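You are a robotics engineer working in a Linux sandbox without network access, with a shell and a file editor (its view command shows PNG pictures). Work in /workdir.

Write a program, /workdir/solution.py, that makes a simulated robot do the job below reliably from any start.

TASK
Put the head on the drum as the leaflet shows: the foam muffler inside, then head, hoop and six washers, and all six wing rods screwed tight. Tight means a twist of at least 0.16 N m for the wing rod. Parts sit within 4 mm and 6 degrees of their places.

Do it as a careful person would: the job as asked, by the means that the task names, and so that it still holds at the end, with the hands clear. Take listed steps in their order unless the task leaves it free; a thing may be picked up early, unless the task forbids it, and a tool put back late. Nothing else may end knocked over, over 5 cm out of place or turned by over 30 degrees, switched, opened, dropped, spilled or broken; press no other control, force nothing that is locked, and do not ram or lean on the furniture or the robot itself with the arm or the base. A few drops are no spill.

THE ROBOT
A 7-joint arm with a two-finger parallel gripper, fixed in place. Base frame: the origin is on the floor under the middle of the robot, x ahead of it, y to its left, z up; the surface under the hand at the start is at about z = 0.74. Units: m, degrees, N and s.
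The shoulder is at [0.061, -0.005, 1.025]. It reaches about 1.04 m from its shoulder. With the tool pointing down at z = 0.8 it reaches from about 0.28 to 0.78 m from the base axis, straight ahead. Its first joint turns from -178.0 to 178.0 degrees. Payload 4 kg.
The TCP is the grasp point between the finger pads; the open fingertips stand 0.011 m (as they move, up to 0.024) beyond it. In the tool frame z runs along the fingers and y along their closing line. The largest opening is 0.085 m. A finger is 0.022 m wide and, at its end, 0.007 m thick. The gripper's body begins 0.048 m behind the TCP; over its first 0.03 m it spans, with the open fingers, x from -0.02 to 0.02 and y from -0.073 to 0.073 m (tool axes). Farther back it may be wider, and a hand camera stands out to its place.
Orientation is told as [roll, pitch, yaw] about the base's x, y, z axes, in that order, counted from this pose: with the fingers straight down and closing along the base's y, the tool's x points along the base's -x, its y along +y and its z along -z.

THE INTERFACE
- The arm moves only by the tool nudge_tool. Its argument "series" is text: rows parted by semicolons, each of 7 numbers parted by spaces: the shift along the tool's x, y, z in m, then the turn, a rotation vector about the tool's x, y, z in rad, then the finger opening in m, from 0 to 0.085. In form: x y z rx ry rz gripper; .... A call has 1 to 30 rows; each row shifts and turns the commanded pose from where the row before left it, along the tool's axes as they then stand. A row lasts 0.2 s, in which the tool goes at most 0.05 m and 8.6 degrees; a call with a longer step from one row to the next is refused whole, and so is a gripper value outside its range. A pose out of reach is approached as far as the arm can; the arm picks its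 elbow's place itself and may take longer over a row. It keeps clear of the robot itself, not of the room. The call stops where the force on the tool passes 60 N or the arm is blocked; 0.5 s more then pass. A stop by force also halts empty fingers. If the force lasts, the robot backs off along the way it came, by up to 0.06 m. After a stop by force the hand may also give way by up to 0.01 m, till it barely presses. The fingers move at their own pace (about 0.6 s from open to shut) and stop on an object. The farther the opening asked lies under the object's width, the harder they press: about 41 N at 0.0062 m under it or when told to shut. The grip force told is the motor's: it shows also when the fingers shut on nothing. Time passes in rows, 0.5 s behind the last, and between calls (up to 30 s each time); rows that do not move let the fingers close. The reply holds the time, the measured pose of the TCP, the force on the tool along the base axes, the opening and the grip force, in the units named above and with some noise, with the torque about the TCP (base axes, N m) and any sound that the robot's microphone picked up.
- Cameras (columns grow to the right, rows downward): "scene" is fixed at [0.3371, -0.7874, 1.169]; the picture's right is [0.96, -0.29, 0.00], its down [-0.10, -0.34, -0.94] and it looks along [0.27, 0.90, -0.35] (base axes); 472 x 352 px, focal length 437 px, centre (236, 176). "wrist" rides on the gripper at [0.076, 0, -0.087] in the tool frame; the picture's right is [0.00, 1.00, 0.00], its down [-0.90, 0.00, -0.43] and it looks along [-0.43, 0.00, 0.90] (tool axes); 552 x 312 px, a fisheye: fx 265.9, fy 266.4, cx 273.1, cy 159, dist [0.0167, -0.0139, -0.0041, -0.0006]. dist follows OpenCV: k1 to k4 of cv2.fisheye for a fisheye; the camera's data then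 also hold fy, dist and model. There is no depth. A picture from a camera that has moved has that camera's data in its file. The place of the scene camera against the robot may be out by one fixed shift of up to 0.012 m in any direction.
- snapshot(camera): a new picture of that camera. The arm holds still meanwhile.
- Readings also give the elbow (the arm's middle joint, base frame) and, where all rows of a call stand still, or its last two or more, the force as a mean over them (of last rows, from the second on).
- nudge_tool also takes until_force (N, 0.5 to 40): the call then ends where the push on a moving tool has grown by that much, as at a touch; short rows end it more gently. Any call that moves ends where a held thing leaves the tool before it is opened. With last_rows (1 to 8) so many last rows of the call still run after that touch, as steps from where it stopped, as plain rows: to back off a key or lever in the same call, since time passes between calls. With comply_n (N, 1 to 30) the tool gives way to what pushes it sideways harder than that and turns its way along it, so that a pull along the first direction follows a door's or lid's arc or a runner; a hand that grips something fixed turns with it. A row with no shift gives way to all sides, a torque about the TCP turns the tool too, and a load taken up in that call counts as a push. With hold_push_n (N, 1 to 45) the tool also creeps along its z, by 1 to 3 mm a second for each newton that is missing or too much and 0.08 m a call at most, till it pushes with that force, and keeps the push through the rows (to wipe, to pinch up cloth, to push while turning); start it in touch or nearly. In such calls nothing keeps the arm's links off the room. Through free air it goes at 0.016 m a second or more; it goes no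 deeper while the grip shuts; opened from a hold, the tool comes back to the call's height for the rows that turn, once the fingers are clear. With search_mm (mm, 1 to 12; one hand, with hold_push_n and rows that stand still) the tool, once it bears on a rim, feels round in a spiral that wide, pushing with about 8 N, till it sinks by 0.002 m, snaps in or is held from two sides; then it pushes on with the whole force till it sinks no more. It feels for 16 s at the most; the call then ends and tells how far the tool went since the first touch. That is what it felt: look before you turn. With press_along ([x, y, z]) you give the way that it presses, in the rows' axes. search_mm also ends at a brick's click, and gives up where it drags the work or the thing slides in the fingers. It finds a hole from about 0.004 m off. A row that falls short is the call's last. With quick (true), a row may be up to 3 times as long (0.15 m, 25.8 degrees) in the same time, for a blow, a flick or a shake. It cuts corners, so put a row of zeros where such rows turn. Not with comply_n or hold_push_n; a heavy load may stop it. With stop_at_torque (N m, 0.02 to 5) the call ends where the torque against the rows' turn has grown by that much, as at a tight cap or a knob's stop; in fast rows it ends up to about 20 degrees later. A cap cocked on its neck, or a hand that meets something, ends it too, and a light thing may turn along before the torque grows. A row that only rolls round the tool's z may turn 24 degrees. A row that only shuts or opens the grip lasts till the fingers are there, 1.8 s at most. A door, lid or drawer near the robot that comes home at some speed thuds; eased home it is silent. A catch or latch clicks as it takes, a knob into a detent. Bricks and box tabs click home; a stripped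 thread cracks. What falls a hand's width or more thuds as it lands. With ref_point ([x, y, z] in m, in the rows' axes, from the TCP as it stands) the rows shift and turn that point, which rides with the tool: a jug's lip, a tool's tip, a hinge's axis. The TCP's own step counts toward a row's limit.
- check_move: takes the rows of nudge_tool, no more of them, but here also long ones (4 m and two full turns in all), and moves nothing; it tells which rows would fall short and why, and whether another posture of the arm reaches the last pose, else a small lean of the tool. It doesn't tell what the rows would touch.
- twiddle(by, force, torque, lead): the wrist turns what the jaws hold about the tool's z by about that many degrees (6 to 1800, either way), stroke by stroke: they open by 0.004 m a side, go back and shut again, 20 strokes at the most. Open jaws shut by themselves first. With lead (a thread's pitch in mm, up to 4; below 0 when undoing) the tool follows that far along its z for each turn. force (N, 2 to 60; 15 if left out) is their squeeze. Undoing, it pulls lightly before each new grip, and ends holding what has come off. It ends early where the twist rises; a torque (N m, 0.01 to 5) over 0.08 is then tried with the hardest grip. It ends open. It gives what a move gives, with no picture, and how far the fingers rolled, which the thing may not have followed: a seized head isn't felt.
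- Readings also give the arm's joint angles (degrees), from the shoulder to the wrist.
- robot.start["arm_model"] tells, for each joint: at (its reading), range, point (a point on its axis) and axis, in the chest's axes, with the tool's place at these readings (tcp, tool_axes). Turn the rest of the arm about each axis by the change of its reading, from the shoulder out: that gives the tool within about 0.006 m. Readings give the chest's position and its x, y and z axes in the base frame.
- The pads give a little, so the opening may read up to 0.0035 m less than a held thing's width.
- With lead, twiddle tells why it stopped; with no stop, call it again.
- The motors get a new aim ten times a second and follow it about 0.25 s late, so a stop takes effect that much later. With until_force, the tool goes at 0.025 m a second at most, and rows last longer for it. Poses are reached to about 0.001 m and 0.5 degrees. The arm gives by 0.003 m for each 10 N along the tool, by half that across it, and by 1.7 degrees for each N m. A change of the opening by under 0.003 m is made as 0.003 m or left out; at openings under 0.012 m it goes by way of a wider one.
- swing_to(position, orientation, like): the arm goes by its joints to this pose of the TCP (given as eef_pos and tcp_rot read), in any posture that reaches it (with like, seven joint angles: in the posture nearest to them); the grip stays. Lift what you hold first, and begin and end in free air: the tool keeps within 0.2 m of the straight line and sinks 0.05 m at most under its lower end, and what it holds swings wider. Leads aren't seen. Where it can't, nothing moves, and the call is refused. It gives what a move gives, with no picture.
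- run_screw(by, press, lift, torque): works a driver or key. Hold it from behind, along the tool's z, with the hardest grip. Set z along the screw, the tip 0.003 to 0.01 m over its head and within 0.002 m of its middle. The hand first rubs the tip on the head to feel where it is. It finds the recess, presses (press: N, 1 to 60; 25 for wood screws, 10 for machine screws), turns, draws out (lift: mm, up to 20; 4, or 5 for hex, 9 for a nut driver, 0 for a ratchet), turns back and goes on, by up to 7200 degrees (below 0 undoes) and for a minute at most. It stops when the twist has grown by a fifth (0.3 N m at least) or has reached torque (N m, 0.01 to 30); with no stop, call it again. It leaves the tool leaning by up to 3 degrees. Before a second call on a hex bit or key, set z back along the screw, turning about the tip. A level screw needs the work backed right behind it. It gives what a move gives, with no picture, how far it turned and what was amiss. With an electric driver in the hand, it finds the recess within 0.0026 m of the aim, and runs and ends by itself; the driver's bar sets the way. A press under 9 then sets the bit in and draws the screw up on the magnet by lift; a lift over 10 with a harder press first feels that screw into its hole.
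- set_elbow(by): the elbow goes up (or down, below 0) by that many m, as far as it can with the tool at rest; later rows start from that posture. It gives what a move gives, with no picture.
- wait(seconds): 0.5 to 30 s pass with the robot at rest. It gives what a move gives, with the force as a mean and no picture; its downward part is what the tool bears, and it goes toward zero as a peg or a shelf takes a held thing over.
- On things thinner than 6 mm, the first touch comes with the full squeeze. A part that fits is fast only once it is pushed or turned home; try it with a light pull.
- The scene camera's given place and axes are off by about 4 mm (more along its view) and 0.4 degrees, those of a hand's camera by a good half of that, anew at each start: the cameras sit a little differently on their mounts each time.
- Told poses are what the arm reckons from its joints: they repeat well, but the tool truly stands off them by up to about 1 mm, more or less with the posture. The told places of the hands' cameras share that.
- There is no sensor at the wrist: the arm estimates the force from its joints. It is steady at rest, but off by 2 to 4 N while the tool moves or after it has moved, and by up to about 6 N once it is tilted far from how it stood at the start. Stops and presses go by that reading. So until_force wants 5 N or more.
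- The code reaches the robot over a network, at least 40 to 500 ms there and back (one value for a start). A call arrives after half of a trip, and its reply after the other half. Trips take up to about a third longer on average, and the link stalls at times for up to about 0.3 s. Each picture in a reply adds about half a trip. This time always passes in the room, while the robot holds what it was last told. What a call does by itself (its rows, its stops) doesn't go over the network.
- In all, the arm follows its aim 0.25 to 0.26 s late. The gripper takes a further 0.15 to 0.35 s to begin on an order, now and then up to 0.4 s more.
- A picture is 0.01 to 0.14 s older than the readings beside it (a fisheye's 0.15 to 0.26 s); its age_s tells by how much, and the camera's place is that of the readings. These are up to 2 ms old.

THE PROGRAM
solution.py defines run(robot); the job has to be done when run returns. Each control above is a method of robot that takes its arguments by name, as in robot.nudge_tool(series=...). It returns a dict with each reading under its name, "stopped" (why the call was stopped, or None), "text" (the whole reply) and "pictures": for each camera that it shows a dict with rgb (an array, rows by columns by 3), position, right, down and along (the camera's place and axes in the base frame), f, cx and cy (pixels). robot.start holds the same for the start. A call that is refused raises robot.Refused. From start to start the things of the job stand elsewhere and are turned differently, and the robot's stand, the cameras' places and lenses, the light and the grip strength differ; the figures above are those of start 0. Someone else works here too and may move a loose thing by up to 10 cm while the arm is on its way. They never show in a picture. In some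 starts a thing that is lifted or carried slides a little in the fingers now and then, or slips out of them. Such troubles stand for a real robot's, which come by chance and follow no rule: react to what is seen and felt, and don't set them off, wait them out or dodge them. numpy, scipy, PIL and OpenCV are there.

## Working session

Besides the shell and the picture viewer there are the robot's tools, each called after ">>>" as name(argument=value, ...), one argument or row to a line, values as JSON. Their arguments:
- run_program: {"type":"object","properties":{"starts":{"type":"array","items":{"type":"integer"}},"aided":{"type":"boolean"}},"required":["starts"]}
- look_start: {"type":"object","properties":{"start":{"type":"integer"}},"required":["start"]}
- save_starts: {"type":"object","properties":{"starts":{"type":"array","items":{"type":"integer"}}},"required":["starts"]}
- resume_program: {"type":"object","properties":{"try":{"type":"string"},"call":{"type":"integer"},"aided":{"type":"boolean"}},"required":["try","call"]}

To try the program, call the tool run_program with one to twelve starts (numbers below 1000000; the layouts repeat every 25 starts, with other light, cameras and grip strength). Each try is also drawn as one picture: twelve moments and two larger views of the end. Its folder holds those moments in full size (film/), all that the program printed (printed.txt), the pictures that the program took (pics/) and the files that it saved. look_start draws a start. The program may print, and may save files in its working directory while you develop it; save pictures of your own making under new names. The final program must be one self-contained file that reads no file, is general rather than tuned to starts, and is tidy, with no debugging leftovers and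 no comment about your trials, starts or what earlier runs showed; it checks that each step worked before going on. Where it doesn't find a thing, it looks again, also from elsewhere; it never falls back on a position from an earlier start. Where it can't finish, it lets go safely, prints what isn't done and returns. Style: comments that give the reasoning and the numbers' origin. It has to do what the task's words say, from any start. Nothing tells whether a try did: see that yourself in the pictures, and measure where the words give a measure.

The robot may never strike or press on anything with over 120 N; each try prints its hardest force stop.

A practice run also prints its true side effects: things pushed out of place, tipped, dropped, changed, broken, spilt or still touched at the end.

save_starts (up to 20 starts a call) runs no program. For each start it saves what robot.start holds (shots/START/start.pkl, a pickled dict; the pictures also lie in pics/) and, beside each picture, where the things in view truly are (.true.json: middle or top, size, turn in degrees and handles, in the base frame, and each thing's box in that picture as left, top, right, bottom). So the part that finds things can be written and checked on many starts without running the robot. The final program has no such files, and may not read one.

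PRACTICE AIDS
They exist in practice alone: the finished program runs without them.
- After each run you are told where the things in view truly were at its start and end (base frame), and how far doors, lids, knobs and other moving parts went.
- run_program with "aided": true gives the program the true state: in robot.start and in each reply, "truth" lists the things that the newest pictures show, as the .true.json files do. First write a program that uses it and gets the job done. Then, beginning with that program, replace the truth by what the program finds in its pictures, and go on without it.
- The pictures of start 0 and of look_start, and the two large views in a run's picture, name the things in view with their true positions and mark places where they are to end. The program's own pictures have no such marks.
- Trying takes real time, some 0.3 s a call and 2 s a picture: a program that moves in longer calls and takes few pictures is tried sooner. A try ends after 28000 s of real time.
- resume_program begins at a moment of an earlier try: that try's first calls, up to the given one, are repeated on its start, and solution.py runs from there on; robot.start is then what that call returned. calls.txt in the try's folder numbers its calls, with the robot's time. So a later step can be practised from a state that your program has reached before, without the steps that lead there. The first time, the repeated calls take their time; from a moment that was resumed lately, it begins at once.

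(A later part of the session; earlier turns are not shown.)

```bash
cd /workdir; cat src/h_things.py src/i_plan.py
```

```text
# ---------------------------------------------------------------------------- finding the other things

def six(radius=0.121):
    """The places of the lugs or the ears about the drum's axis."""
    return np.array([radius * heading(60 * k) for k in range(6)])


def marks(*rings):
    return np.vstack([np.column_stack([points, np.full(len(points), weight / len(points))])
                      for points, weight in rings])


def spots(inner, outer):
    """Marks for six round steel parts: paint at the inner radius and none at the outer, away from the drum."""
    on = np.vstack([ring(inner, centre=c, n=4) for c in six()])
    off = np.vstack([ring(outer, centre=c, n=6) for c in six()])
    return marks((on, 1), (off[np.hypot(off[:, 0], off[:, 1]) > 0.12], -1))


# The frames of the shell, the hoop and the head are at the lugs' tops, the ears' tops and the film.
LUG_TOP, EAR_TOP, FILM_TOP, SHELL_FLOOR = 0.812, 0.828, 0.830, 0.766        # with all parts in place
EAR_ON_BOARD, FILM_ON_PEDESTAL = 0.768, 0.800
SHELL = Shape([ring(r, centre=c) for c in six() for r in (0.008, 0.0045)], solid=False, core=0.116)
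HOOP = Shape([ring(r, centre=c) for c in six() for r in (0.012, 0.0047)], solid=False, core=0.116)
EAR = Shape([ring(r, centre=(0.121, 0)) for r in (0.012, 0.0047)], solid=False, core=0.116)
EAR_RIM = Shape(EAR.parts[:1], solid=False, core=0.116)
HEAD = Shape([ring(0.032, n=48), barrel(0.107, -0.013, -0.004, 96)], solid=False)
HOLE = Shape([ring(0.0028)], "dark")
WASHER = Shape([barrel(0.008, -0.0045, 0.0045)], "red")      # its body; a stem goes 3 mm further down
MUFFLER = Shape([barrel(0.0275, -0.0305, 0.0305, 48)], "foam")
STANDING_MUFFLER = Shape(MUFFLER.parts + [ring(0.0275, 0.0305, n=48)], "foam", solid=False)
PATTERNS = {SHELL: ("steel", spots(0.0055, 0.012), range(0, 60, 2)),
            HOOP: ("steel", spots(0.0085, 0.016), range(0, 60, 2)),
            HEAD: ("dark", marks((ring(0.027), 1), (ring(0.012), 0.5), (ring(0.038), -1.5)), [0])}
FLAT = [0.003, 0.003, 0, 0, 0, 2]       # play for a thing that lies level at a known height
FREE = [0.005, 0.005, 0.008, 6, 6, 2]


def find_round(views, shape, guess):
    """The pose of the shell, the hoop or the head, or None: first it is sought level and near the guess,
    then as far off as someone may have moved it, then at any height and tilted."""
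    paint, pattern, yaws = PATTERNS[shape]
    lifts = np.arange(0.752, 0.86, 0.012) - guess[2]
    for reach, lifts, play in ((0.012, [0], FLAT), (0.12, [0], FLAT), (0.09, lifts, FREE)):
        p, R = seek(views, paint, pattern, guess, reach, yaws, lifts)
        p, R, share = fit(views, shape, p, R, play, (4, 3, 2, 2) if play is FLAT else (14, 10, 7, 5, 3, 2, 2))
        LOG('   round', round(share, 2), p.round(4), round(bearing(R[:, 0]), 2), 'tilt %.1f' % angle(R[:, 2], UP))
        if share > 0.55:
            return p, R
    return None


def red_spots(view):
    """The pixels at the middles of red blobs, with their areas."""
    red = ndimage.binary_fill_holes((view.red > 0.12) & (view.warm > 0.25) & (view.free > 0))
    _, _, stats, centres = cv2.connectedComponentsWithStats(red.astype(np.uint8))
    return zip(centres[1:], stats[1:, cv2.CC_STAT_AREA])


def level_washers(view, z):
    """The washers that stand level with their middles at this height, wholly in the picture."""
    found = []
    for pixel, area in red_spots(view):
        p = view.on_level(pixel, z)
        radius = 0.008 * view.focal[0] / np.linalg.norm(p - view.origin)
        if 0.7 < area / (np.pi * radius ** 2) < 1.9:
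            p, _, share = fit([view], WASHER, p, np.eye(3), FLAT, (3, 2, 2))
            if share > 0.6 and view.sample(view.free, view.project(p + ring(0.01))).min() > 0.5:
                found.append(p)
    return found


def calibrate(views, board):
    """The camera's seat error and the board's place that best explain where the row of washers shows in
    pictures taken with the hand turned different ways. None if too few washers show."""
    z, seen = Board.STRIP_TOP + 0.0045, []
    for view in views:
        for p in level_washers(view, z):
            k = np.argmin([np.linalg.norm(p - seat) for seat in board.washer_seats])
            if np.linalg.norm(p - board.washer_seats[k]) < 0.022:
                seen.append((view, k, view.project(p)))
    if len(seen) < 8:
        return None
    # How far the camera may sit off (as stated), and the board as its outline gave it.
    play = np.array([0.002, 0.002, 0.003, 0.004, 0.004, 0.004, 0.1, 0.1, 10])

    def misses(x):
        for view in views:
            view.seat(x[:6] * play[:6])
        seats = board.moved(*(x[6:] * play[6:])).washer_seats
        return np.concatenate([(view.project(at(seats[k], z)) - pixel) / 0.3 for view, k, pixel in seen] + [x])

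    x = least_squares(misses, np.zeros(9), loss="soft_l1").x
    LOG('cal', len(seen), np.abs(misses(x)[:-9]).mean() * .3, x * play)
    return x[:6] * play[:6], board.moved(*(x[6:] * play[6:]))


def aligned(views, board):
    """The board turned about its washers and shifted so that the rack's holes are where they show."""
    pairs = [(seat, seat, 0.1) for seat in board.washer_seats]
    pairs += [(hole, seen_hole(view, hole), 1) for view in views for hole in board.rack_holes]
    pairs = [pair for pair in pairs if pair[1] is not None]

    def misses(x):
        other = board.moved(*x)
        return np.concatenate([(other.place(*board.local(old)) - new)[:2] * weight / 0.0005
                               for old, new, weight in pairs])

    LOG('aligned', len(pairs) - 6)
    return board.moved(*least_squares(misses, np.zeros(3), loss="cauchy", x_scale=[1e-3, 1e-3, 0.1]).x)


def find_muffler(views, board, corner, far_corner):
    """The muffler's pose, standing or lying in this part of the board's frame, or None."""
    points = board.grid(corner, far_corner, 0.008, [0.768, 0.784, 0.797])
    scores = votes(views, [cv2.GaussianBlur(view.foam, (0, 0), 14) for view in views], points)
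    for spot in peaks(points, scores, 0.3, 0.04)[:3]:
        near = sorted(views, key=lambda view: np.linalg.norm(view.origin - spot))[:3]
        options = [fit(near, MUFFLER, spot, R, [0.01] * 3 + [12] * 3, (14, 9, 5, 3, 2, 2))
                   for R in [np.eye(3)] + [frame(heading(yaw), UP) for yaw in range(0, 180, 30)]]
        p, R, share = max(options, key=lambda option: option[2])
        LOG('   muffler', np.round([o[2] for o in options], 2), p.round(4), round(angle(R[:, 2], UP)))
        if share > 0.5:
            if abs(R[2, 2]) > 0.85:
                upright = frame(R[:, 2] * np.sign(R[2, 2]), R[:, 1])
                p, R, share = fit(near, STANDING_MUFFLER, p, upright, [0.003] * 3 + [5] * 3, (3, 2, 2, 2))
            return p, R
    return None


def find_cloths(views, board):
    """The cloths beyond either end of the board, as heaps."""
    heaps = []
    for near, far in ((0.42, 0.7), (-0.7, -0.42)):
        points = board.grid((-0.36, near), (0.2, far), 0.012, np.arange(0.746, 0.81, 0.012))
        points = points[votes(views, [view.cloth for view in views], points) > 0.55]
        if len(points):
            heaps.append(Heap(points, 0.008))
    return heaps


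# ---------------------------------------------------------------------------- planning grasps

class Hold:
    """A way to take a thing: the tool's pose, the thing's width between the pads, the opening to come in
    with, the way out, the thing's pose and its bulk as balls, and the opening to shut to."""

    def __init__(self, p, R, width, opening, way, thing_p, thing_R, balls, squeeze=0.0):
        self.p, self.R, self.width, self.opening, self.way = p, R, width, opening, way
        self.balls, self.squeeze, self.crowded = balls, squeeze, False
        self.seat(p, R, thing_p, thing_R)

    def seat(self, p, R, thing_p, thing_R):
        self.inner_p, self.inner_R = R.T @ (thing_p - p), R.T @ thing_R

    def load(self):
        return np.column_stack([self.inner_p + self.balls[:, :3] @ self.inner_R.T, self.balls[:, 3]])

    def tool_pose(self, p, R):
        """Where the tool has to be for the thing to have this pose."""
        axes = R @ self.inner_R.T
        return p - axes @ self.inner_p, axes

    def thing_pose(self, p, R):
        return p + R @ self.inner_p, R @ self.inner_R


def patch(half, low, high):
    return np.array([(u, s) for u in np.arange(0.0005 - half, half, 0.001) for s in np.arange(low, high, 0.001)])


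# Where the pads can bear on a rod: the width, the turns of the closing line about the rod's axis, the face
# (mm by mm, across and along the rod), the area of it that makes a sure hold, and what they must stay off.
ENDS = (0.032, [0, 180], patch(0.0035, -0.0045, 0.004), 50, patch(0.001, 0.06, 0.061))
FLATS = (0.007, [90, 270], patch(0.015, -0.0065, 0.006), 150, patch(0.006, 0.012, 0.024))
SHANK = (0.0045, range(0, 360, 15), patch(0.005, 0.026, 0.054), 170, patch(0.008, 0.0, 0.025))


def holds_on(rod, face):
    """Tool poses that put the pads on that face of the rod and point downward: the places, the axes, how
    sure each hold is (up to 1), and a number shared by those with the same axes."""
    width, rolls, points, enough, off_limits = face
    shifts = np.array([(x, z) for x in np.arange(-0.012, 0.0121, 0.002) for z in np.arange(-0.012, 0.0121, 0.001)])
    middle = points.mean(0)
    found = []
    for roll in rolls:
        for swing in range(-105, 106, 15):
            local = turn(UP, roll - 90) @ turn([0, 1, 0], swing)
            axes = rod.R @ local
            if axes[2, 2] > -0.4 or abs(axes[2, 1]) > 0.45:
                continue
            c, s = heading(swing)[:2]

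            def covered(plane):
                across, along = ((plane - middle) @ [[c, s], [-s, c]]).T
                return ((np.abs(across - shifts[:, :1]) < 0.011) & (along < shifts[:, 1:])).sum(1)

            sure = np.minimum(covered(points) / enough, 1) * (covered(off_limits) == 0)
            for (x, z), value in zip(shifts[sure > 0.5], sure[sure > 0.5]):
                tcp = rod.p + rod.axis * middle[1] + axes @ [x, 0, z - tip_reach(width)]
                # Of equally sure holds, those in the middle of the pads forgive most.
                found.append((tcp, axes, value - 5 * abs(x) - 2 * abs(z - 0.006), roll * 1000 + swing))
    return [np.array(column) for column in zip(*found)]


def rod_holds(rod, faces, fixed, loose, arm, upright):
    """Holds on the rod that the hand can reach and leave, best first. `fixed` solids must not be touched,
    but the fingertips may go down to a floor; `loose` ones are avoided where that can be. With `upright`,
    holds count less the more the tool would have to lean to stand the rod up."""
    options = []
    for face in faces:
        columns = holds_on(rod, face)
        if not columns:
            continue
        opening = max(face[0] + 0.008, 0.015)
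        hand = hand_shape(opening)
        fine = clearance(columns[0], columns[1], hand_shape(face[0])[TIP_CORNERS], fixed) > -0.0002
        places, axes, sure, group = [column[fine] for column in columns]
        if not len(places):
            continue
        room = clearance(places + UP * 0.003, axes, hand, fixed)
        elbow_room = clearance(places + UP * 0.003, axes, hand, loose)
        lean = np.degrees(np.arccos(-axes[:, 2, 2]))
        merit = 3 * sure + 700 * np.minimum(room, 0.003) + 600 * np.clip(elbow_room, -0.003, 0.003) - (lean / 50) ** 2
        if upright:
            merit -= (np.degrees(np.arccos(np.clip(axes[:, :, 2] @ rod.axis, -1, 1))) / 55) ** 2
            merit += 0.7 * (axes[:, :, 0] @ rod.axis > -0.3)         # the camera sees the tip
        merit[room < 0.0012] = -np.inf
        for g in np.unique(group):
            i = np.flatnonzero(group == g)[np.argmax(merit[group == g])]
            if np.isfinite(merit[i]):
                options.append((merit[i], places[i], axes[i], face[0], opening, elbow_room[i]))
    for merit, p, R, width, opening, elbow_room in sorted(options, key=lambda option: -option[0]):
        if not arm.reaches(p, R):
            continue
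        lying = clearance(rod.p, rod.R, Rod.BALLS, fixed)
        for way in [UP] if rod.hole is not None else [UP, -R[:, 2], unit(UP - 3 * at(R[:, 2], 0))]:
            path = np.array([way * d for d in (0.008, 0.016, 0.025, 0.035, 0.05)]
                            + [way * 0.05 + UP * h for h in (0.02, 0.05)])
            if clearance(p + path, R, hand_shape(opening), fixed).min() > 0.001 \
                    and clearance(p + path, R, hand_shape(opening), loose).min() > min(elbow_room, 0.001) - 0.001 \
                    and clearance(rod.p + path, rod.R, Rod.BALLS, fixed).min() > min(lying, 0) - 0.001 \
                    and arm.reaches(p + path[-2], R):
                hold = Hold(p, R, width, opening, way, rod.p, rod.R, Rod.BALLS)
                hold.crowded = elbow_room < 0
                yield hold
                break


def balls_of(points, radius):
    return np.column_stack([points, np.full(len(points), radius)])


def ranked(holds, fixed, arm, least_gap):
    """Of (cost, hold) pairs, the holds that the hand can come in to and lift from, best first."""
    options = []
    for cost, hold in holds:
        path = hold.p + np.outer([0, 0.012, 0.025, 0.05], hold.way)
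        gap = clearance(path, hold.R, hand_shape(hold.opening), fixed).min()
        postures = arm.postures(hold.p, hold.R) if gap > least_gap else []
        if postures and arm.reaches(path[-1], hold.R):
            options.append((cost + 4000 * max(0.008 - gap, 0) + arm.strain(postures[0]), len(options), hold))
    return [hold for *_, hold in sorted(options)]


def muffler_holds(p, R):
    """(Cost, hold) pairs for the muffler: across its round side or, where it lies, across its ends."""
    balls = np.array([(0, 0, z, 0.029) for z in (-0.015, 0.015)])
    for yaw in bearing(R[:, 2]) + np.arange(0, 360, 15):
        for lean in (0, 15, 30, 45):
            axes = tool(yaw, lean)
            along = abs(axes[:, 1] @ R[:, 2])
            if along < 0.1 or along > 0.99:
                # The pads bear over the middle of a lying muffler and on the upper half of a standing one.
                tcp = p - axes[:, 2] * 0.008 + R[:, 2] * R[2, 2] * 0.006
                width = 0.055 if along < 0.1 else 0.061
                yield 0.3 * lean, Hold(tcp, axes, width, width + 0.02, UP, p, R, balls, width - 0.017)


def head_holds(p, R):
    """(Cost, hold) pairs for the head: one pad 10 mm under its ring and one on top. The hand's body keeps
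    off the table only if the fingers point down a little; the head tips into line as they shut."""
    balls = balls_of(np.vstack([ring(0.1, -0.007), ring(0.05, -0.007, n=12)]), 0.008)
    for azimuth in range(0, 360, 4):
        for dip in (22, 30):
            under = p + R @ (-0.107 * heading(azimuth) - 0.013 * UP)
            across = R @ (np.sin(np.radians(dip)) * heading(azimuth) + np.cos(np.radians(dip)) * UP)
            for side in (1, -1):
                axes = R @ tool(azimuth, 90 - dip, 90 * side)
                tcp = under + across * 0.009 + axes[:, 2] * (0.01 - tip_reach(0.018))
                yield 3 * (dip - 22), Hold(tcp, axes, 0.015, 0.036, -axes[:, 2], tcp + axes @ [0, 0.0045 * side, 0.1195],
                                           frame(axes[:, 1] * side, np.cross(axes[:, 1] * side, axes[:, 2])), balls)


def hoop_holds(p, R, depth):
    """(Cost, hold) pairs for the hoop: from above, on its wall between two ears."""
    balls = balls_of(np.vstack([ring(0.105, -0.006), six()]), 0.01)
    for azimuth in range(30, 360, 60):
        for side in (90, -90):
            tcp = p + R @ (0.1043 * heading(azimuth) + UP * (0.016 - depth + tip_reach(0.003)))
            yield 0, Hold(tcp, R @ tool(azimuth + side), 0.004, 0.024, R[:, 2], p, R, balls)


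def best_placing(hold, poses, solids, arm, least_gap):
    """Of the thing's poses (cost, place, axes), the number of the one that the hand can best bring it down to
    and let go at; None if there is none."""
    options = []
    for k, (cost, p, R) in enumerate(poses):
        p, R = hold.tool_pose(p, R)
        gap = clearance(p + np.outer([0, 0.02], UP), R, hand_shape(hold.opening), solids).min()
        if gap > least_gap:
            # The last joint is near its limit when the camera is on the robot's side of the tool.
            inward = -unit(at(p, 0)) @ R[:, 0]
            options.append((cost + 4000 * max(0.008 - gap, 0) + 10 * inward, k, p, R))
    found = []
    for cost, k, p, R in sorted(options, key=lambda option: option[0]):
        postures = arm.postures(p, R)
        if postures and arm.reaches(p + UP * 0.04, R):
            found.append((cost + arm.strain(postures[0]), k))
            if len(found) == 25:
                break
    return min(found)[1] if found else None
```

```bash
cd /workdir; cat src/j_bench.py src/k_hand.py src/l_rack.py
```

```text
# ---------------------------------------------------------------------------- looking about

class Bench:
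    """What is known of the things on the table, and the ways to look at them."""

    def __init__(self, robot):
        self.robot, self.arm = robot, Arm(robot)
        self.mount = np.zeros(6)
        self.gain = colour_gain(robot.start["pictures"]["wrist"]["rgb"])
        self.board = self.shell = self.head = self.hoop = self.muffler = None
        self.rods, self.cloths = [], []
        self.washers, self.screwed = {}, {}     # on the drum, by the number of the lug

    def parts(self):
        """The drum's parts as solids, but for the rods."""
        solids = []
        if self.shell is not None:
            p, R = self.shell
            solids += [post(p, Board.TOP, 0.829, 0.1015, 0.0945),
                       post(p, Board.TOP, SHELL_FLOOR + 0.003, 0.1)]
            solids += [Box(p + R @ (lug * 0.94) - UP * 0.02, R @ turn(UP, 60 * k), [0.016, 0.008, 0.02])
                       for k, lug in enumerate(six())]
        if self.head is not None:
            p, R = self.head
            solids += [Cylinder(p - 0.013 * R[:, 2], p, 0.107)]
        if self.hoop is not None:
            p, R = self.hoop
            solids += [Cylinder(p - 0.014 * R[:, 2], p + 0.016 * R[:, 2], 0.106, 0.103)]
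            solids += [Cylinder(p + R @ (ear - 0.003 * UP), p + R @ ear, 0.012) for ear in six()]
        if self.muffler is not None:
            p, R = self.muffler
            solids += [Cylinder(p - 0.0305 * R[:, 2], p + 0.0305 * R[:, 2], 0.0275)]
        return solids + [post(p, EAR_TOP, EAR_TOP + 0.009, 0.008) for p in self.washers.values()]

    def fixed(self):
        """All that the hand must not touch."""
        standing = [rod for rod in self.rods if rod.hole is not None] + list(self.screwed.values())
        return self.board.solids + [self.board.leaflet] + self.parts() + [s for rod in standing for s in rod.solids]

    def loose(self):
        """What takes no harm from a light touch."""
        return self.cloths + [solid for rod in self.rods if rod.hole is None for solid in rod.solids]

    def solids(self):
        return self.fixed() + self.loose() if self.board else []

    def lugs(self):
        return self.shell[0] + six() @ self.shell[1].T

    def free_places(self, room):
        """Places on the table before the board with that much room about them, each with a cost."""
        places = self.board.grid((-0.27, -0.3), (-0.22, 0.4), 0.04, [TABLE])
        gap = np.min([solid.distance(places + UP * 0.02) for solid in self.solids()], 0)
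        return [(300 * max(0.1 - g, 0), p) for g, p in zip(gap, places) if g > room and 0.4 < np.hypot(*p[:2]) < 0.62]

    def go(self, p, R):
        self.arm.travel(p, R, self.solids())

    def picture(self, screened=False):
        """A picture from where the hand is. `screened` takes the shell and the head to hide what is behind."""
        arm = self.arm
        arm.rest()          # the picture is up to 0.26 s older than the readings
        screens = list(self.board.solids) if self.board else []
        if screened:
            screens += [post(self.shell[0], Board.TOP, 0.829, 0.1015),
                        Cylinder(self.head[0] - 0.013 * self.head[1][:, 2], self.head[0], 0.107)]
        reply = self.robot.snapshot(camera="wrist")
        KEEP(self, reply)
        return View(reply["pictures"]["wrist"], self.mount, self.gain, (arm.p, arm.R, arm.opening), screens)

    def vantage(self, eye, target, yaws=(0, 25, -25, 50, -50, 80, -80, 115, -115)):
        """A pose of the tool that has its camera at the eye and the target clear of the fingers in the
        picture, or None. The camera is best on the far side of the tool, for the last joint's sake."""
        arm, solids, hand = self.arm, self.solids(), hand_shape(round(self.arm.grip, 3))
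        options = [tool(bearing(eye) + 180 + yaw, -lean) for yaw in yaws for lean in (12, 2, 24, -10, 36, -22, 48)]
        if len(yaws) > 1 and abs(arm.q[6]) < 70 and arm.aim_R[2, 2] < -0.85:
            options.insert(0, arm.aim_R)
        for R in options:
            x, y, z = R.T @ unit(target - eye)
            p = eye - R @ CAMERA
            if 5 < np.degrees(np.arctan2(-x, z)) < 29 and abs(y) < 0.45 \
                    and clearance(p, R, hand, solids) > 0.016 and arm.reaches(p, R):
                return p, R
        return None

    def look(self, target, offset, screened=False, **options):
        """A picture of the target from this offset in the board's axes, or from higher up or nearer to
        the robot if need be."""
        self.arm.grip = 0.085
        eye = target + self.board.axes @ offset
        for up, back in ((0, 0), (0.02, 0), (0, 0.03), (0.04, 0), (0.02, 0.06), (0.07, 0.03), (0.04, 0.12), (0.1, 0.2)):
            pose = self.vantage(eye + UP * up - unit(at(eye, 0)) * back, target, **options)
            if pose is not None:
                self.go(*pose)
                return self.picture(screened)
        raise Mishap("there is no place to look from")

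    def look_down(self, target, yaws):
        """A picture of a small thing with the tool upright and the camera all but straight over it. Thus an
        error in its height hardly shifts it, and the camera's own error is the same wherever it is used."""
        options = []
        for yaw in yaws:
            R = tool(yaw)
            p = target + UP * 0.175 + R @ ([0.015, 0, 0] - CAMERA)
            postures = self.arm.postures(p, R)
            if postures and clearance(p, R, hand_shape(round(self.arm.grip, 3)), self.solids()) > 0.008:
                options.append((self.arm.strain(postures[0]) + 0.2 * abs(postures[0][6]), yaw, p, R))
        if not options:
            return self.look(target, (0, 0, 0.18))
        self.go(*min(options, key=lambda option: option[0])[2:])
        return self.picture()

    def find_the_board(self):
        """The board from the first picture or, failing that, from pictures all round."""
        arm = self.arm
        views = [View(self.robot.start["pictures"]["wrist"], self.mount, self.gain, (arm.p, arm.R, arm.opening))]
        board, share = find_board(views)
        for azimuth in (0, 45, -45, 85, -85):
            if share > 0.28:
                break
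            self.go(0.5 * heading(azimuth) + UP * 1.08, tool(azimuth + 180, -15))
            views.append(self.picture())
            board, share = find_board(views)
        if share <= 0.28:
            raise Failed("the work board is not in sight")
        self.set_board(board)

    def set_board(self, board):
        """Until they are looked at, the big parts are taken to be where the board has room for them."""
        self.board = board
        self.shell = board.place(0.035, 0, LUG_TOP), board.axes
        self.hoop = board.place(0.025, -0.295, EAR_ON_BOARD), board.axes
        self.head = board.place(0.022, 0.295, FILM_ON_PEDESTAL), board.axes

    def calibrate(self):
        views = []
        for shift in (0.0, 0.03, -0.03):
            row = self.board.place(Board.ROW, -0.29 + shift, Board.STRIP_TOP)
            for yaw, offset in ((-85, (0, -0.03, 0.2)), (0, (0, 0, 0.18)), (85, (0, 0.03, 0.2))):
                views.append(self.look(row, offset, yaws=[yaw]))
            result = calibrate(views, self.board)
            if result is not None:
                self.mount = result[0]
                self.set_board(result[1])
                return
        raise Failed("the washers are not in sight")

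    def tour(self, wide):
        """Pictures of the table before the board and of the board about the rack or, with `wide`, of all."""
        front = (-0.52, -0.38, -0.23, -0.08, 0.07, 0.21, 0.34, 0.47) if wide else (-0.22, -0.09, 0.05, 0.2, 0.33, 0.46)
        stops = [(-0.25, b) for b in front] + [(-0.085, b) for b in reversed(front) if wide or b > 0]
        stops += [(0.08, b) for b in front if wide]
        return [self.look(self.board.place(a + 0.02, b, 0.76), (-0.02, 0, 0.25), screened=True) for a, b in stops]

    def survey(self, wide=False):
        """Looks for the cloths and the rods; gives the pictures."""
        views = self.tour(wide)
        self.cloths = find_cloths(views, self.board)
        self.board = aligned(views, self.board)
        corners = ((-0.38, -0.62), (0.2, 0.6)) if wide else ((-0.35, -0.25), (0.03, 0.55))
        self.rods = find_rods(views, self.board, *corners, self.parts() + self.cloths)
        SHOW(self, 'survey')
        return views

    def study(self, p):
        """Looks closely at the rods about a place, from the side that the rack doesn't hide, and gives the
        one nearest to it, if any."""
        a, b, _ = self.board.local(p)
        side = 1 if a > Board.ROW else -1
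        views = [self.look(p, offset, screened=True) for offset in
                 ((0.012 * side, -0.055, 0.155), (0.055 * side, 0, 0.155), (0.012 * side, 0.055, 0.155))]
        found = find_rods(views, self.board, (a - 0.075, b - 0.075), (a + 0.075, b + 0.075),
                          self.parts() + self.cloths)
        self.rods = found + [rod for rod in self.rods if (rod.hole is not None or np.linalg.norm(rod.p - p) > 0.035)
                             and all(np.linalg.norm(rod.p - new.p) > 0.018 for new in found)]
        SHOW(self, 'study', found)
        return min([rod for rod in found if rod.hole is None and np.linalg.norm(rod.p - p) < 0.05],
                   key=lambda rod: np.linalg.norm(rod.p - p), default=None)

    def over(self, p):
        return [self.look(p, (-0.02, side * 0.06, 0.25)) for side in (-1, 1)]

    def locate(self, shape, guess):
        """Looks for the shell, the head or the hoop about the guess, then all over the board."""
        places = [guess] + [self.board.place(a, b, guess[2]) for a in (0.02, -0.17) for b in (0.3, 0.15, 0, -0.15, -0.3)]
        for place in sorted(places, key=lambda place: np.linalg.norm(place - guess)):
            views = self.over(place)
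            pose = find_round(views, shape, place)
            if pose is not None and np.linalg.norm((pose[0] - place)[:2]) > 0.03:
                views = self.over(pose[0])
                pose = find_round(views, shape, pose[0])
            if pose is not None:
                ROUND(self, shape, pose, views)
                return pose
        raise Failed("a part of the drum is not in sight")

    def locate_muffler(self, guess):
        """Looks closely for the muffler about the guess, or else all over the table first."""
        for _ in range(4):
            if guess is None:
                pose = find_muffler(self.tour(wide=True), self.board, (-0.38, -0.6), (0.2, 0.6))
            else:
                a, b, _ = self.board.local(guess)
                views = [self.look(guess, offset) for offset in ((0, -0.07, 0.2), (-0.07, 0, 0.2), (0, 0.07, 0.2))]
                pose = find_muffler(views, self.board, (a - 0.15, b - 0.2), (a + 0.15, b + 0.2))
                if pose is not None and np.linalg.norm(pose[0] - guess) < 0.04:
                    self.muffler = pose
                    MUFF(self, pose)
                    return
            guess = pose and pose[0]
        raise Failed("the muffler is not in sight")


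# ---------------------------------------------------------------------------- taking and putting down

class Hand:
    """Takes things, lets go of them, and gets clear after a mishap."""

    def __init__(self, bench):
        self.bench, self.arm = bench, bench.arm
        self.hold = self.mishap_place = None

    def grip(self, hold):
        """Comes in along the hold's way and shuts the fingers; a mishap if they don't find the thing."""
        arm, bench = self.arm, self.bench
        arm.grip = hold.opening
        bench.go(hold.p + hold.way * 0.05, hold.R)
        arm.move(hold.p + hold.way * 0.012, step=0.015, until_force=12)
        if not arm.stopped:
            arm.refine()
            # Heights are known to a millimetre or two, so a hold that reaches to the floor feels for it.
            floor = clearance(hold.p, hold.R, hand_shape(hold.width)[TIP_CORNERS], bench.board.solids)
            feel = floor < 0.002 and hold.way[2] > 0.5
            last = [(hold.p + UP * 0.003, hold.R), (hold.p - UP * (floor + 0.004), hold.R)] if feel else [(hold.p, hold.R)]
            arm.follow(last, step=0.002 if feel else 0.004, until_force=6 if feel else 9)
            ST(arm, 'down floor %.4f off %s' % (floor, (arm.p - hold.p).round(4)))
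            if feel and arm.stopped:
                arm.shift(UP * (floor + tip_reach(hold.width) - tip_reach(hold.opening)))
        if np.linalg.norm(arm.p - hold.p) < 0.007:
            arm.set_grip(hold.squeeze)
            ST(arm, 'shut')
            if self.has(hold):
                self.hold, arm.load = hold, hold.load()
                return
        self.let_go(hold.opening, hold.way)
        raise Mishap("the fingers missed a thing")

    def has(self, hold):
        arm = self.arm
        if hold.squeeze > 0.02:     # foam yields to the opening asked, and shows only by its force
            return arm.reply["grasp_force"] > 1.5
        return arm.opening > 0.0015 and abs(arm.opening - hold.width) < 0.004

    def take(self, hold, lift=0.07):
        """Grips a thing and lifts it."""
        arm = self.arm
        self.grip(hold)
        out = hold.p + (hold.way if hold.way[2] > 0.5 else UP) * 0.05
        arm.follow([(out, hold.R), (out + UP * (lift - 0.05), hold.R)], step=0.012)
        ST(arm, 'lifted')
        arm.report_trouble()
        if not self.has(hold):
            raise Mishap("a thing slipped from the fingers")

    def let_go(self, opening, way=UP):
        arm = self.arm
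        arm.set_grip(opening)
        self.hold, arm.load = None, np.zeros((0, 4))
        arm.shift(way * 0.05, step=0.012)

    def lay_down(self, pose, opening=None):
        """Brings the held thing down to a pose, or as far as it goes, and lets go."""
        p, R = self.hold.tool_pose(*pose)
        self.bench.go(p + UP * 0.03, R)
        self.arm.move(p, step=0.005, until_force=6)
        self.let_go(opening or self.hold.opening)

    def get_clear(self):
        """Puts back what is still in the fingers, and lifts the hand."""
        arm, hold = self.arm, self.hold
        arm.rest()
        arm.rebase()
        if hold is not None and self.has(hold):
            try:
                self.bench.go(hold.p + UP * 0.06, hold.R)
                arm.move(hold.p - UP * 0.002, step=0.005, until_force=6)
            except Failed:
                arm.move(at(arm.p, TABLE), step=0.005, until_force=6)
            self.let_go(hold.opening, hold.way)
        self.hold, arm.load = None, np.zeros((0, 4))
        arm.set_grip(max(arm.opening + 0.006, 0.03))
        arm.move(arm.raised(arm.p, arm.R, arm.q, 0.93)[0], step=0.02)

    @contextmanager
    def mending(self):
        """Runs one try at a step, and gets clear if it ends in a mishap."""
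        try:
            yield
        except Mishap as mishap:
            LOG('MISHAP', mishap, 't', self.arm.reply['clock'])
            self.mishap_place = self.hold.thing_pose(self.arm.p, self.arm.R)[0] if self.hold else self.arm.p
            self.get_clear()


# ---------------------------------------------------------------------------- standing the rods in the rack

class Racking:
    """The rods lie about, but can be screwed in only when held from above. So each is taken with the tool
    leaning toward its tip, turned upright and stood in the rack. One that lies badly for that is first
    laid down elsewhere."""
    DEPTH = 0.016       # how far into its hole a rod is put before it is let slide home

    def __init__(self, hand):
        self.hand, self.bench, self.arm = hand, hand.bench, hand.arm

    def hole_poses(self, holes):
        """Poses of a rod put into these holes, each with a cost: far holes are a last resort, and rods
        that still lie by a hole would be harder to get at."""
        bench, poses = self.bench, []
        for k in holes:
            hole = bench.board.rack_holes[k]
            cost = 30 * (not self.arm.reaches(hole + UP * 0.09, tool(bearing(hole) + 180)))
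            cost += sum(12 for rod in bench.rods if rod.hole is None and np.linalg.norm((rod.p - hole)[:2]) < 0.06)
            poses += [(cost, hole + UP * (Rod.TIP - self.DEPTH), frame(-UP, heading(yaw)))
                      for yaw in range(0, 360, 15)]
        return poses

    def table_poses(self, rod):
        """Poses of the rod laid on free table with its tip pointing away from the robot."""
        poses, flat = [], at(rod.axis, 0) + 1e-6
        level = turn_onto(rod.axis, 0.8 * unit(flat) + 0.2 * rod.axis) @ rod.R
        for cost, p in self.bench.free_places(0.06):
            for yaw in (-60, -35, 35, 60):
                R = turn(UP, bearing(p) + yaw - bearing(level[:, 2])) @ level
                low = clearance(p, R, Rod.BALLS, [])
                poses.append((cost + 30 * np.linalg.norm(p - rod.p), p + UP * (0.003 - low), R))
        return poses

    def plan(self, rod, force):
        """A hold on the rod, the hole to put it in (None for the table) and its pose there; or None. Only
        with `force` may the fingers push other rods aside."""
        bench, arm = self.bench, self.arm
        rods, bench.rods = bench.rods, [other for other in bench.rods if other is not rod]
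        fixed, loose = bench.fixed(), bench.loose()
        holes = [k for k in range(6) if all(other.hole != k for other in rods)]
        ways = (((ENDS, FLATS), True, self.hole_poses(holes), 0.003),
                ((ENDS, FLATS, SHANK), False, self.table_poses(rod), -0.001))
        bench.rods = rods
        for faces, upright, poses, least_gap in ways:
            for hold in islice(rod_holds(rod, faces, fixed, loose, arm, upright), 8):
                k = None if hold.crowded and not force else best_placing(hold, poses, fixed + loose, arm, least_gap)
                if k is not None:
                    return hold, holes[k // 24] if upright else None, poses[k][1:]
        return None

    def stand(self, k, pose):
        """Brings the held rod over hole k, looks at its tip and the hole, and puts it in. The camera can't
        tell how far off the tip is, so that way is felt out. False if the hole isn't found."""
        arm, bench, hold = self.arm, self.bench, self.hand.hold
        p, R = hold.tool_pose(*pose)
        bench.go(p + UP * (self.DEPTH + 0.008), R)
        view = bench.picture()
        rod = Rod(*hold.thing_pose(arm.p, arm.R))
        place, axes, share = fit([view], Rod.STEM_SHAPE, rod.p, rod.R, [0.0007] * 3 + [3] * 3, (8, 5, 3, 2, 2))
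        tip = Rod(place, axes).tip if share > 0.4 else rod.tip
        hole = bench.board.rack_holes[k]
        seen, _, clear = fit([view], HOLE, hole, np.eye(3), [0.001] * 3 + [0] * 3, (5, 3, 2))
        miss = at((seen if clear > 0.6 else hole) - tip, 0)
        LOG('   hover share %.2f tip moved %s hole %.2f moved %s miss %s' % (share, (tip - rod.tip).round(4), clear, (seen - hole).round(4), miss.round(4)))
        TRUE_ROD(bench, hold)
        aim = at(arm.p + miss, p[2])
        ahead = unit(at(hole - view.origin, 0))
        aside = np.cross(UP, ahead)
        for x, y in ((0, 0), (-2, 0), (2, 0), (-4, 0), (4, 0), (1, 2), (1, -2), (-1, 2), (-1, -2), (-6, 0), (6, 0)):
            there = aim + (x * ahead + y * aside) / 1000
            arm.move(there + UP * (self.DEPTH + 0.004), R, step=0.004)
            arm.report_trouble()
            arm.move(there, step=0.003, until_force=6)
            ST(arm, 'probe %d %d depth %.4f' % (x, y, there[2] + self.DEPTH - arm.p[2]))
            if arm.p[2] < there[2] + self.DEPTH - 0.008:
                return True
            arm.move(at(arm.aim_p, there[2] + self.DEPTH + 0.004))
        return False

    def move(self, rod, hold, k, pose):
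        hand, bench = self.hand, self.bench
        PLAN(rod, hold, k, pose)
        bench.rods.remove(rod)
        try:
            hand.take(hold)
        except Mishap:
            bench.rods.append(rod)
            raise
        if k is not None and self.stand(k, pose):
            hand.let_go(hold.opening)
            bench.rods.append(Rod(pose[0] - UP * (Rod.TIP - Rod.COLLAR - self.DEPTH), pose[1], k))
            return
        if k is not None:
            self.arm.shift(UP * 0.03)
            poses = self.table_poses(rod)
            k = best_placing(hold, poses, bench.solids(), self.arm, -0.001)
            if k is None:
                raise Mishap("there is no room to lay a rod down")
            pose = poses[k][1:]
        hand.lay_down(pose)
        bench.rods.append(Rod(*pose))

    def run(self, force=False, wanted=lambda rod: True):
        """Racks the loose rods that can be got at, those nearest to the rack first, while it is empty."""
        bench, passed = self.bench, []
        for _ in range(24):
            waiting = [rod for rod in bench.rods if rod.hole is None and wanted(rod)
                       and all(np.linalg.norm(rod.p - p) > 0.015 for p in passed)]
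            if not waiting:
                return
            rod = min(waiting, key=lambda rod: bench.board.rack.distance(rod.p))
            with self.hand.mending():
                rod = bench.study(rod.p + 0.012 * rod.axis)
                plan = rod and self.plan(rod, force)
                if plan:
                    self.move(rod, *plan)
                elif rod:
                    LOG('no plan', bench.board.local(rod.p))
                    passed.append(rod.p)

    def rack_all(self):
        """Goes on till pictures show a rod in the rack for each lug that has none."""
        bench = self.bench
        for attempt in range(6):
            self.run()
            self.run()
            self.run(force=True)
            bench.survey()
            if len(bench.rods) + len(bench.screwed) < 6:
                bench.survey(wide=True)
            if sum(rod.hole is not None for rod in bench.rods) + len(bench.screwed) >= 6:
                return True
        return False
```

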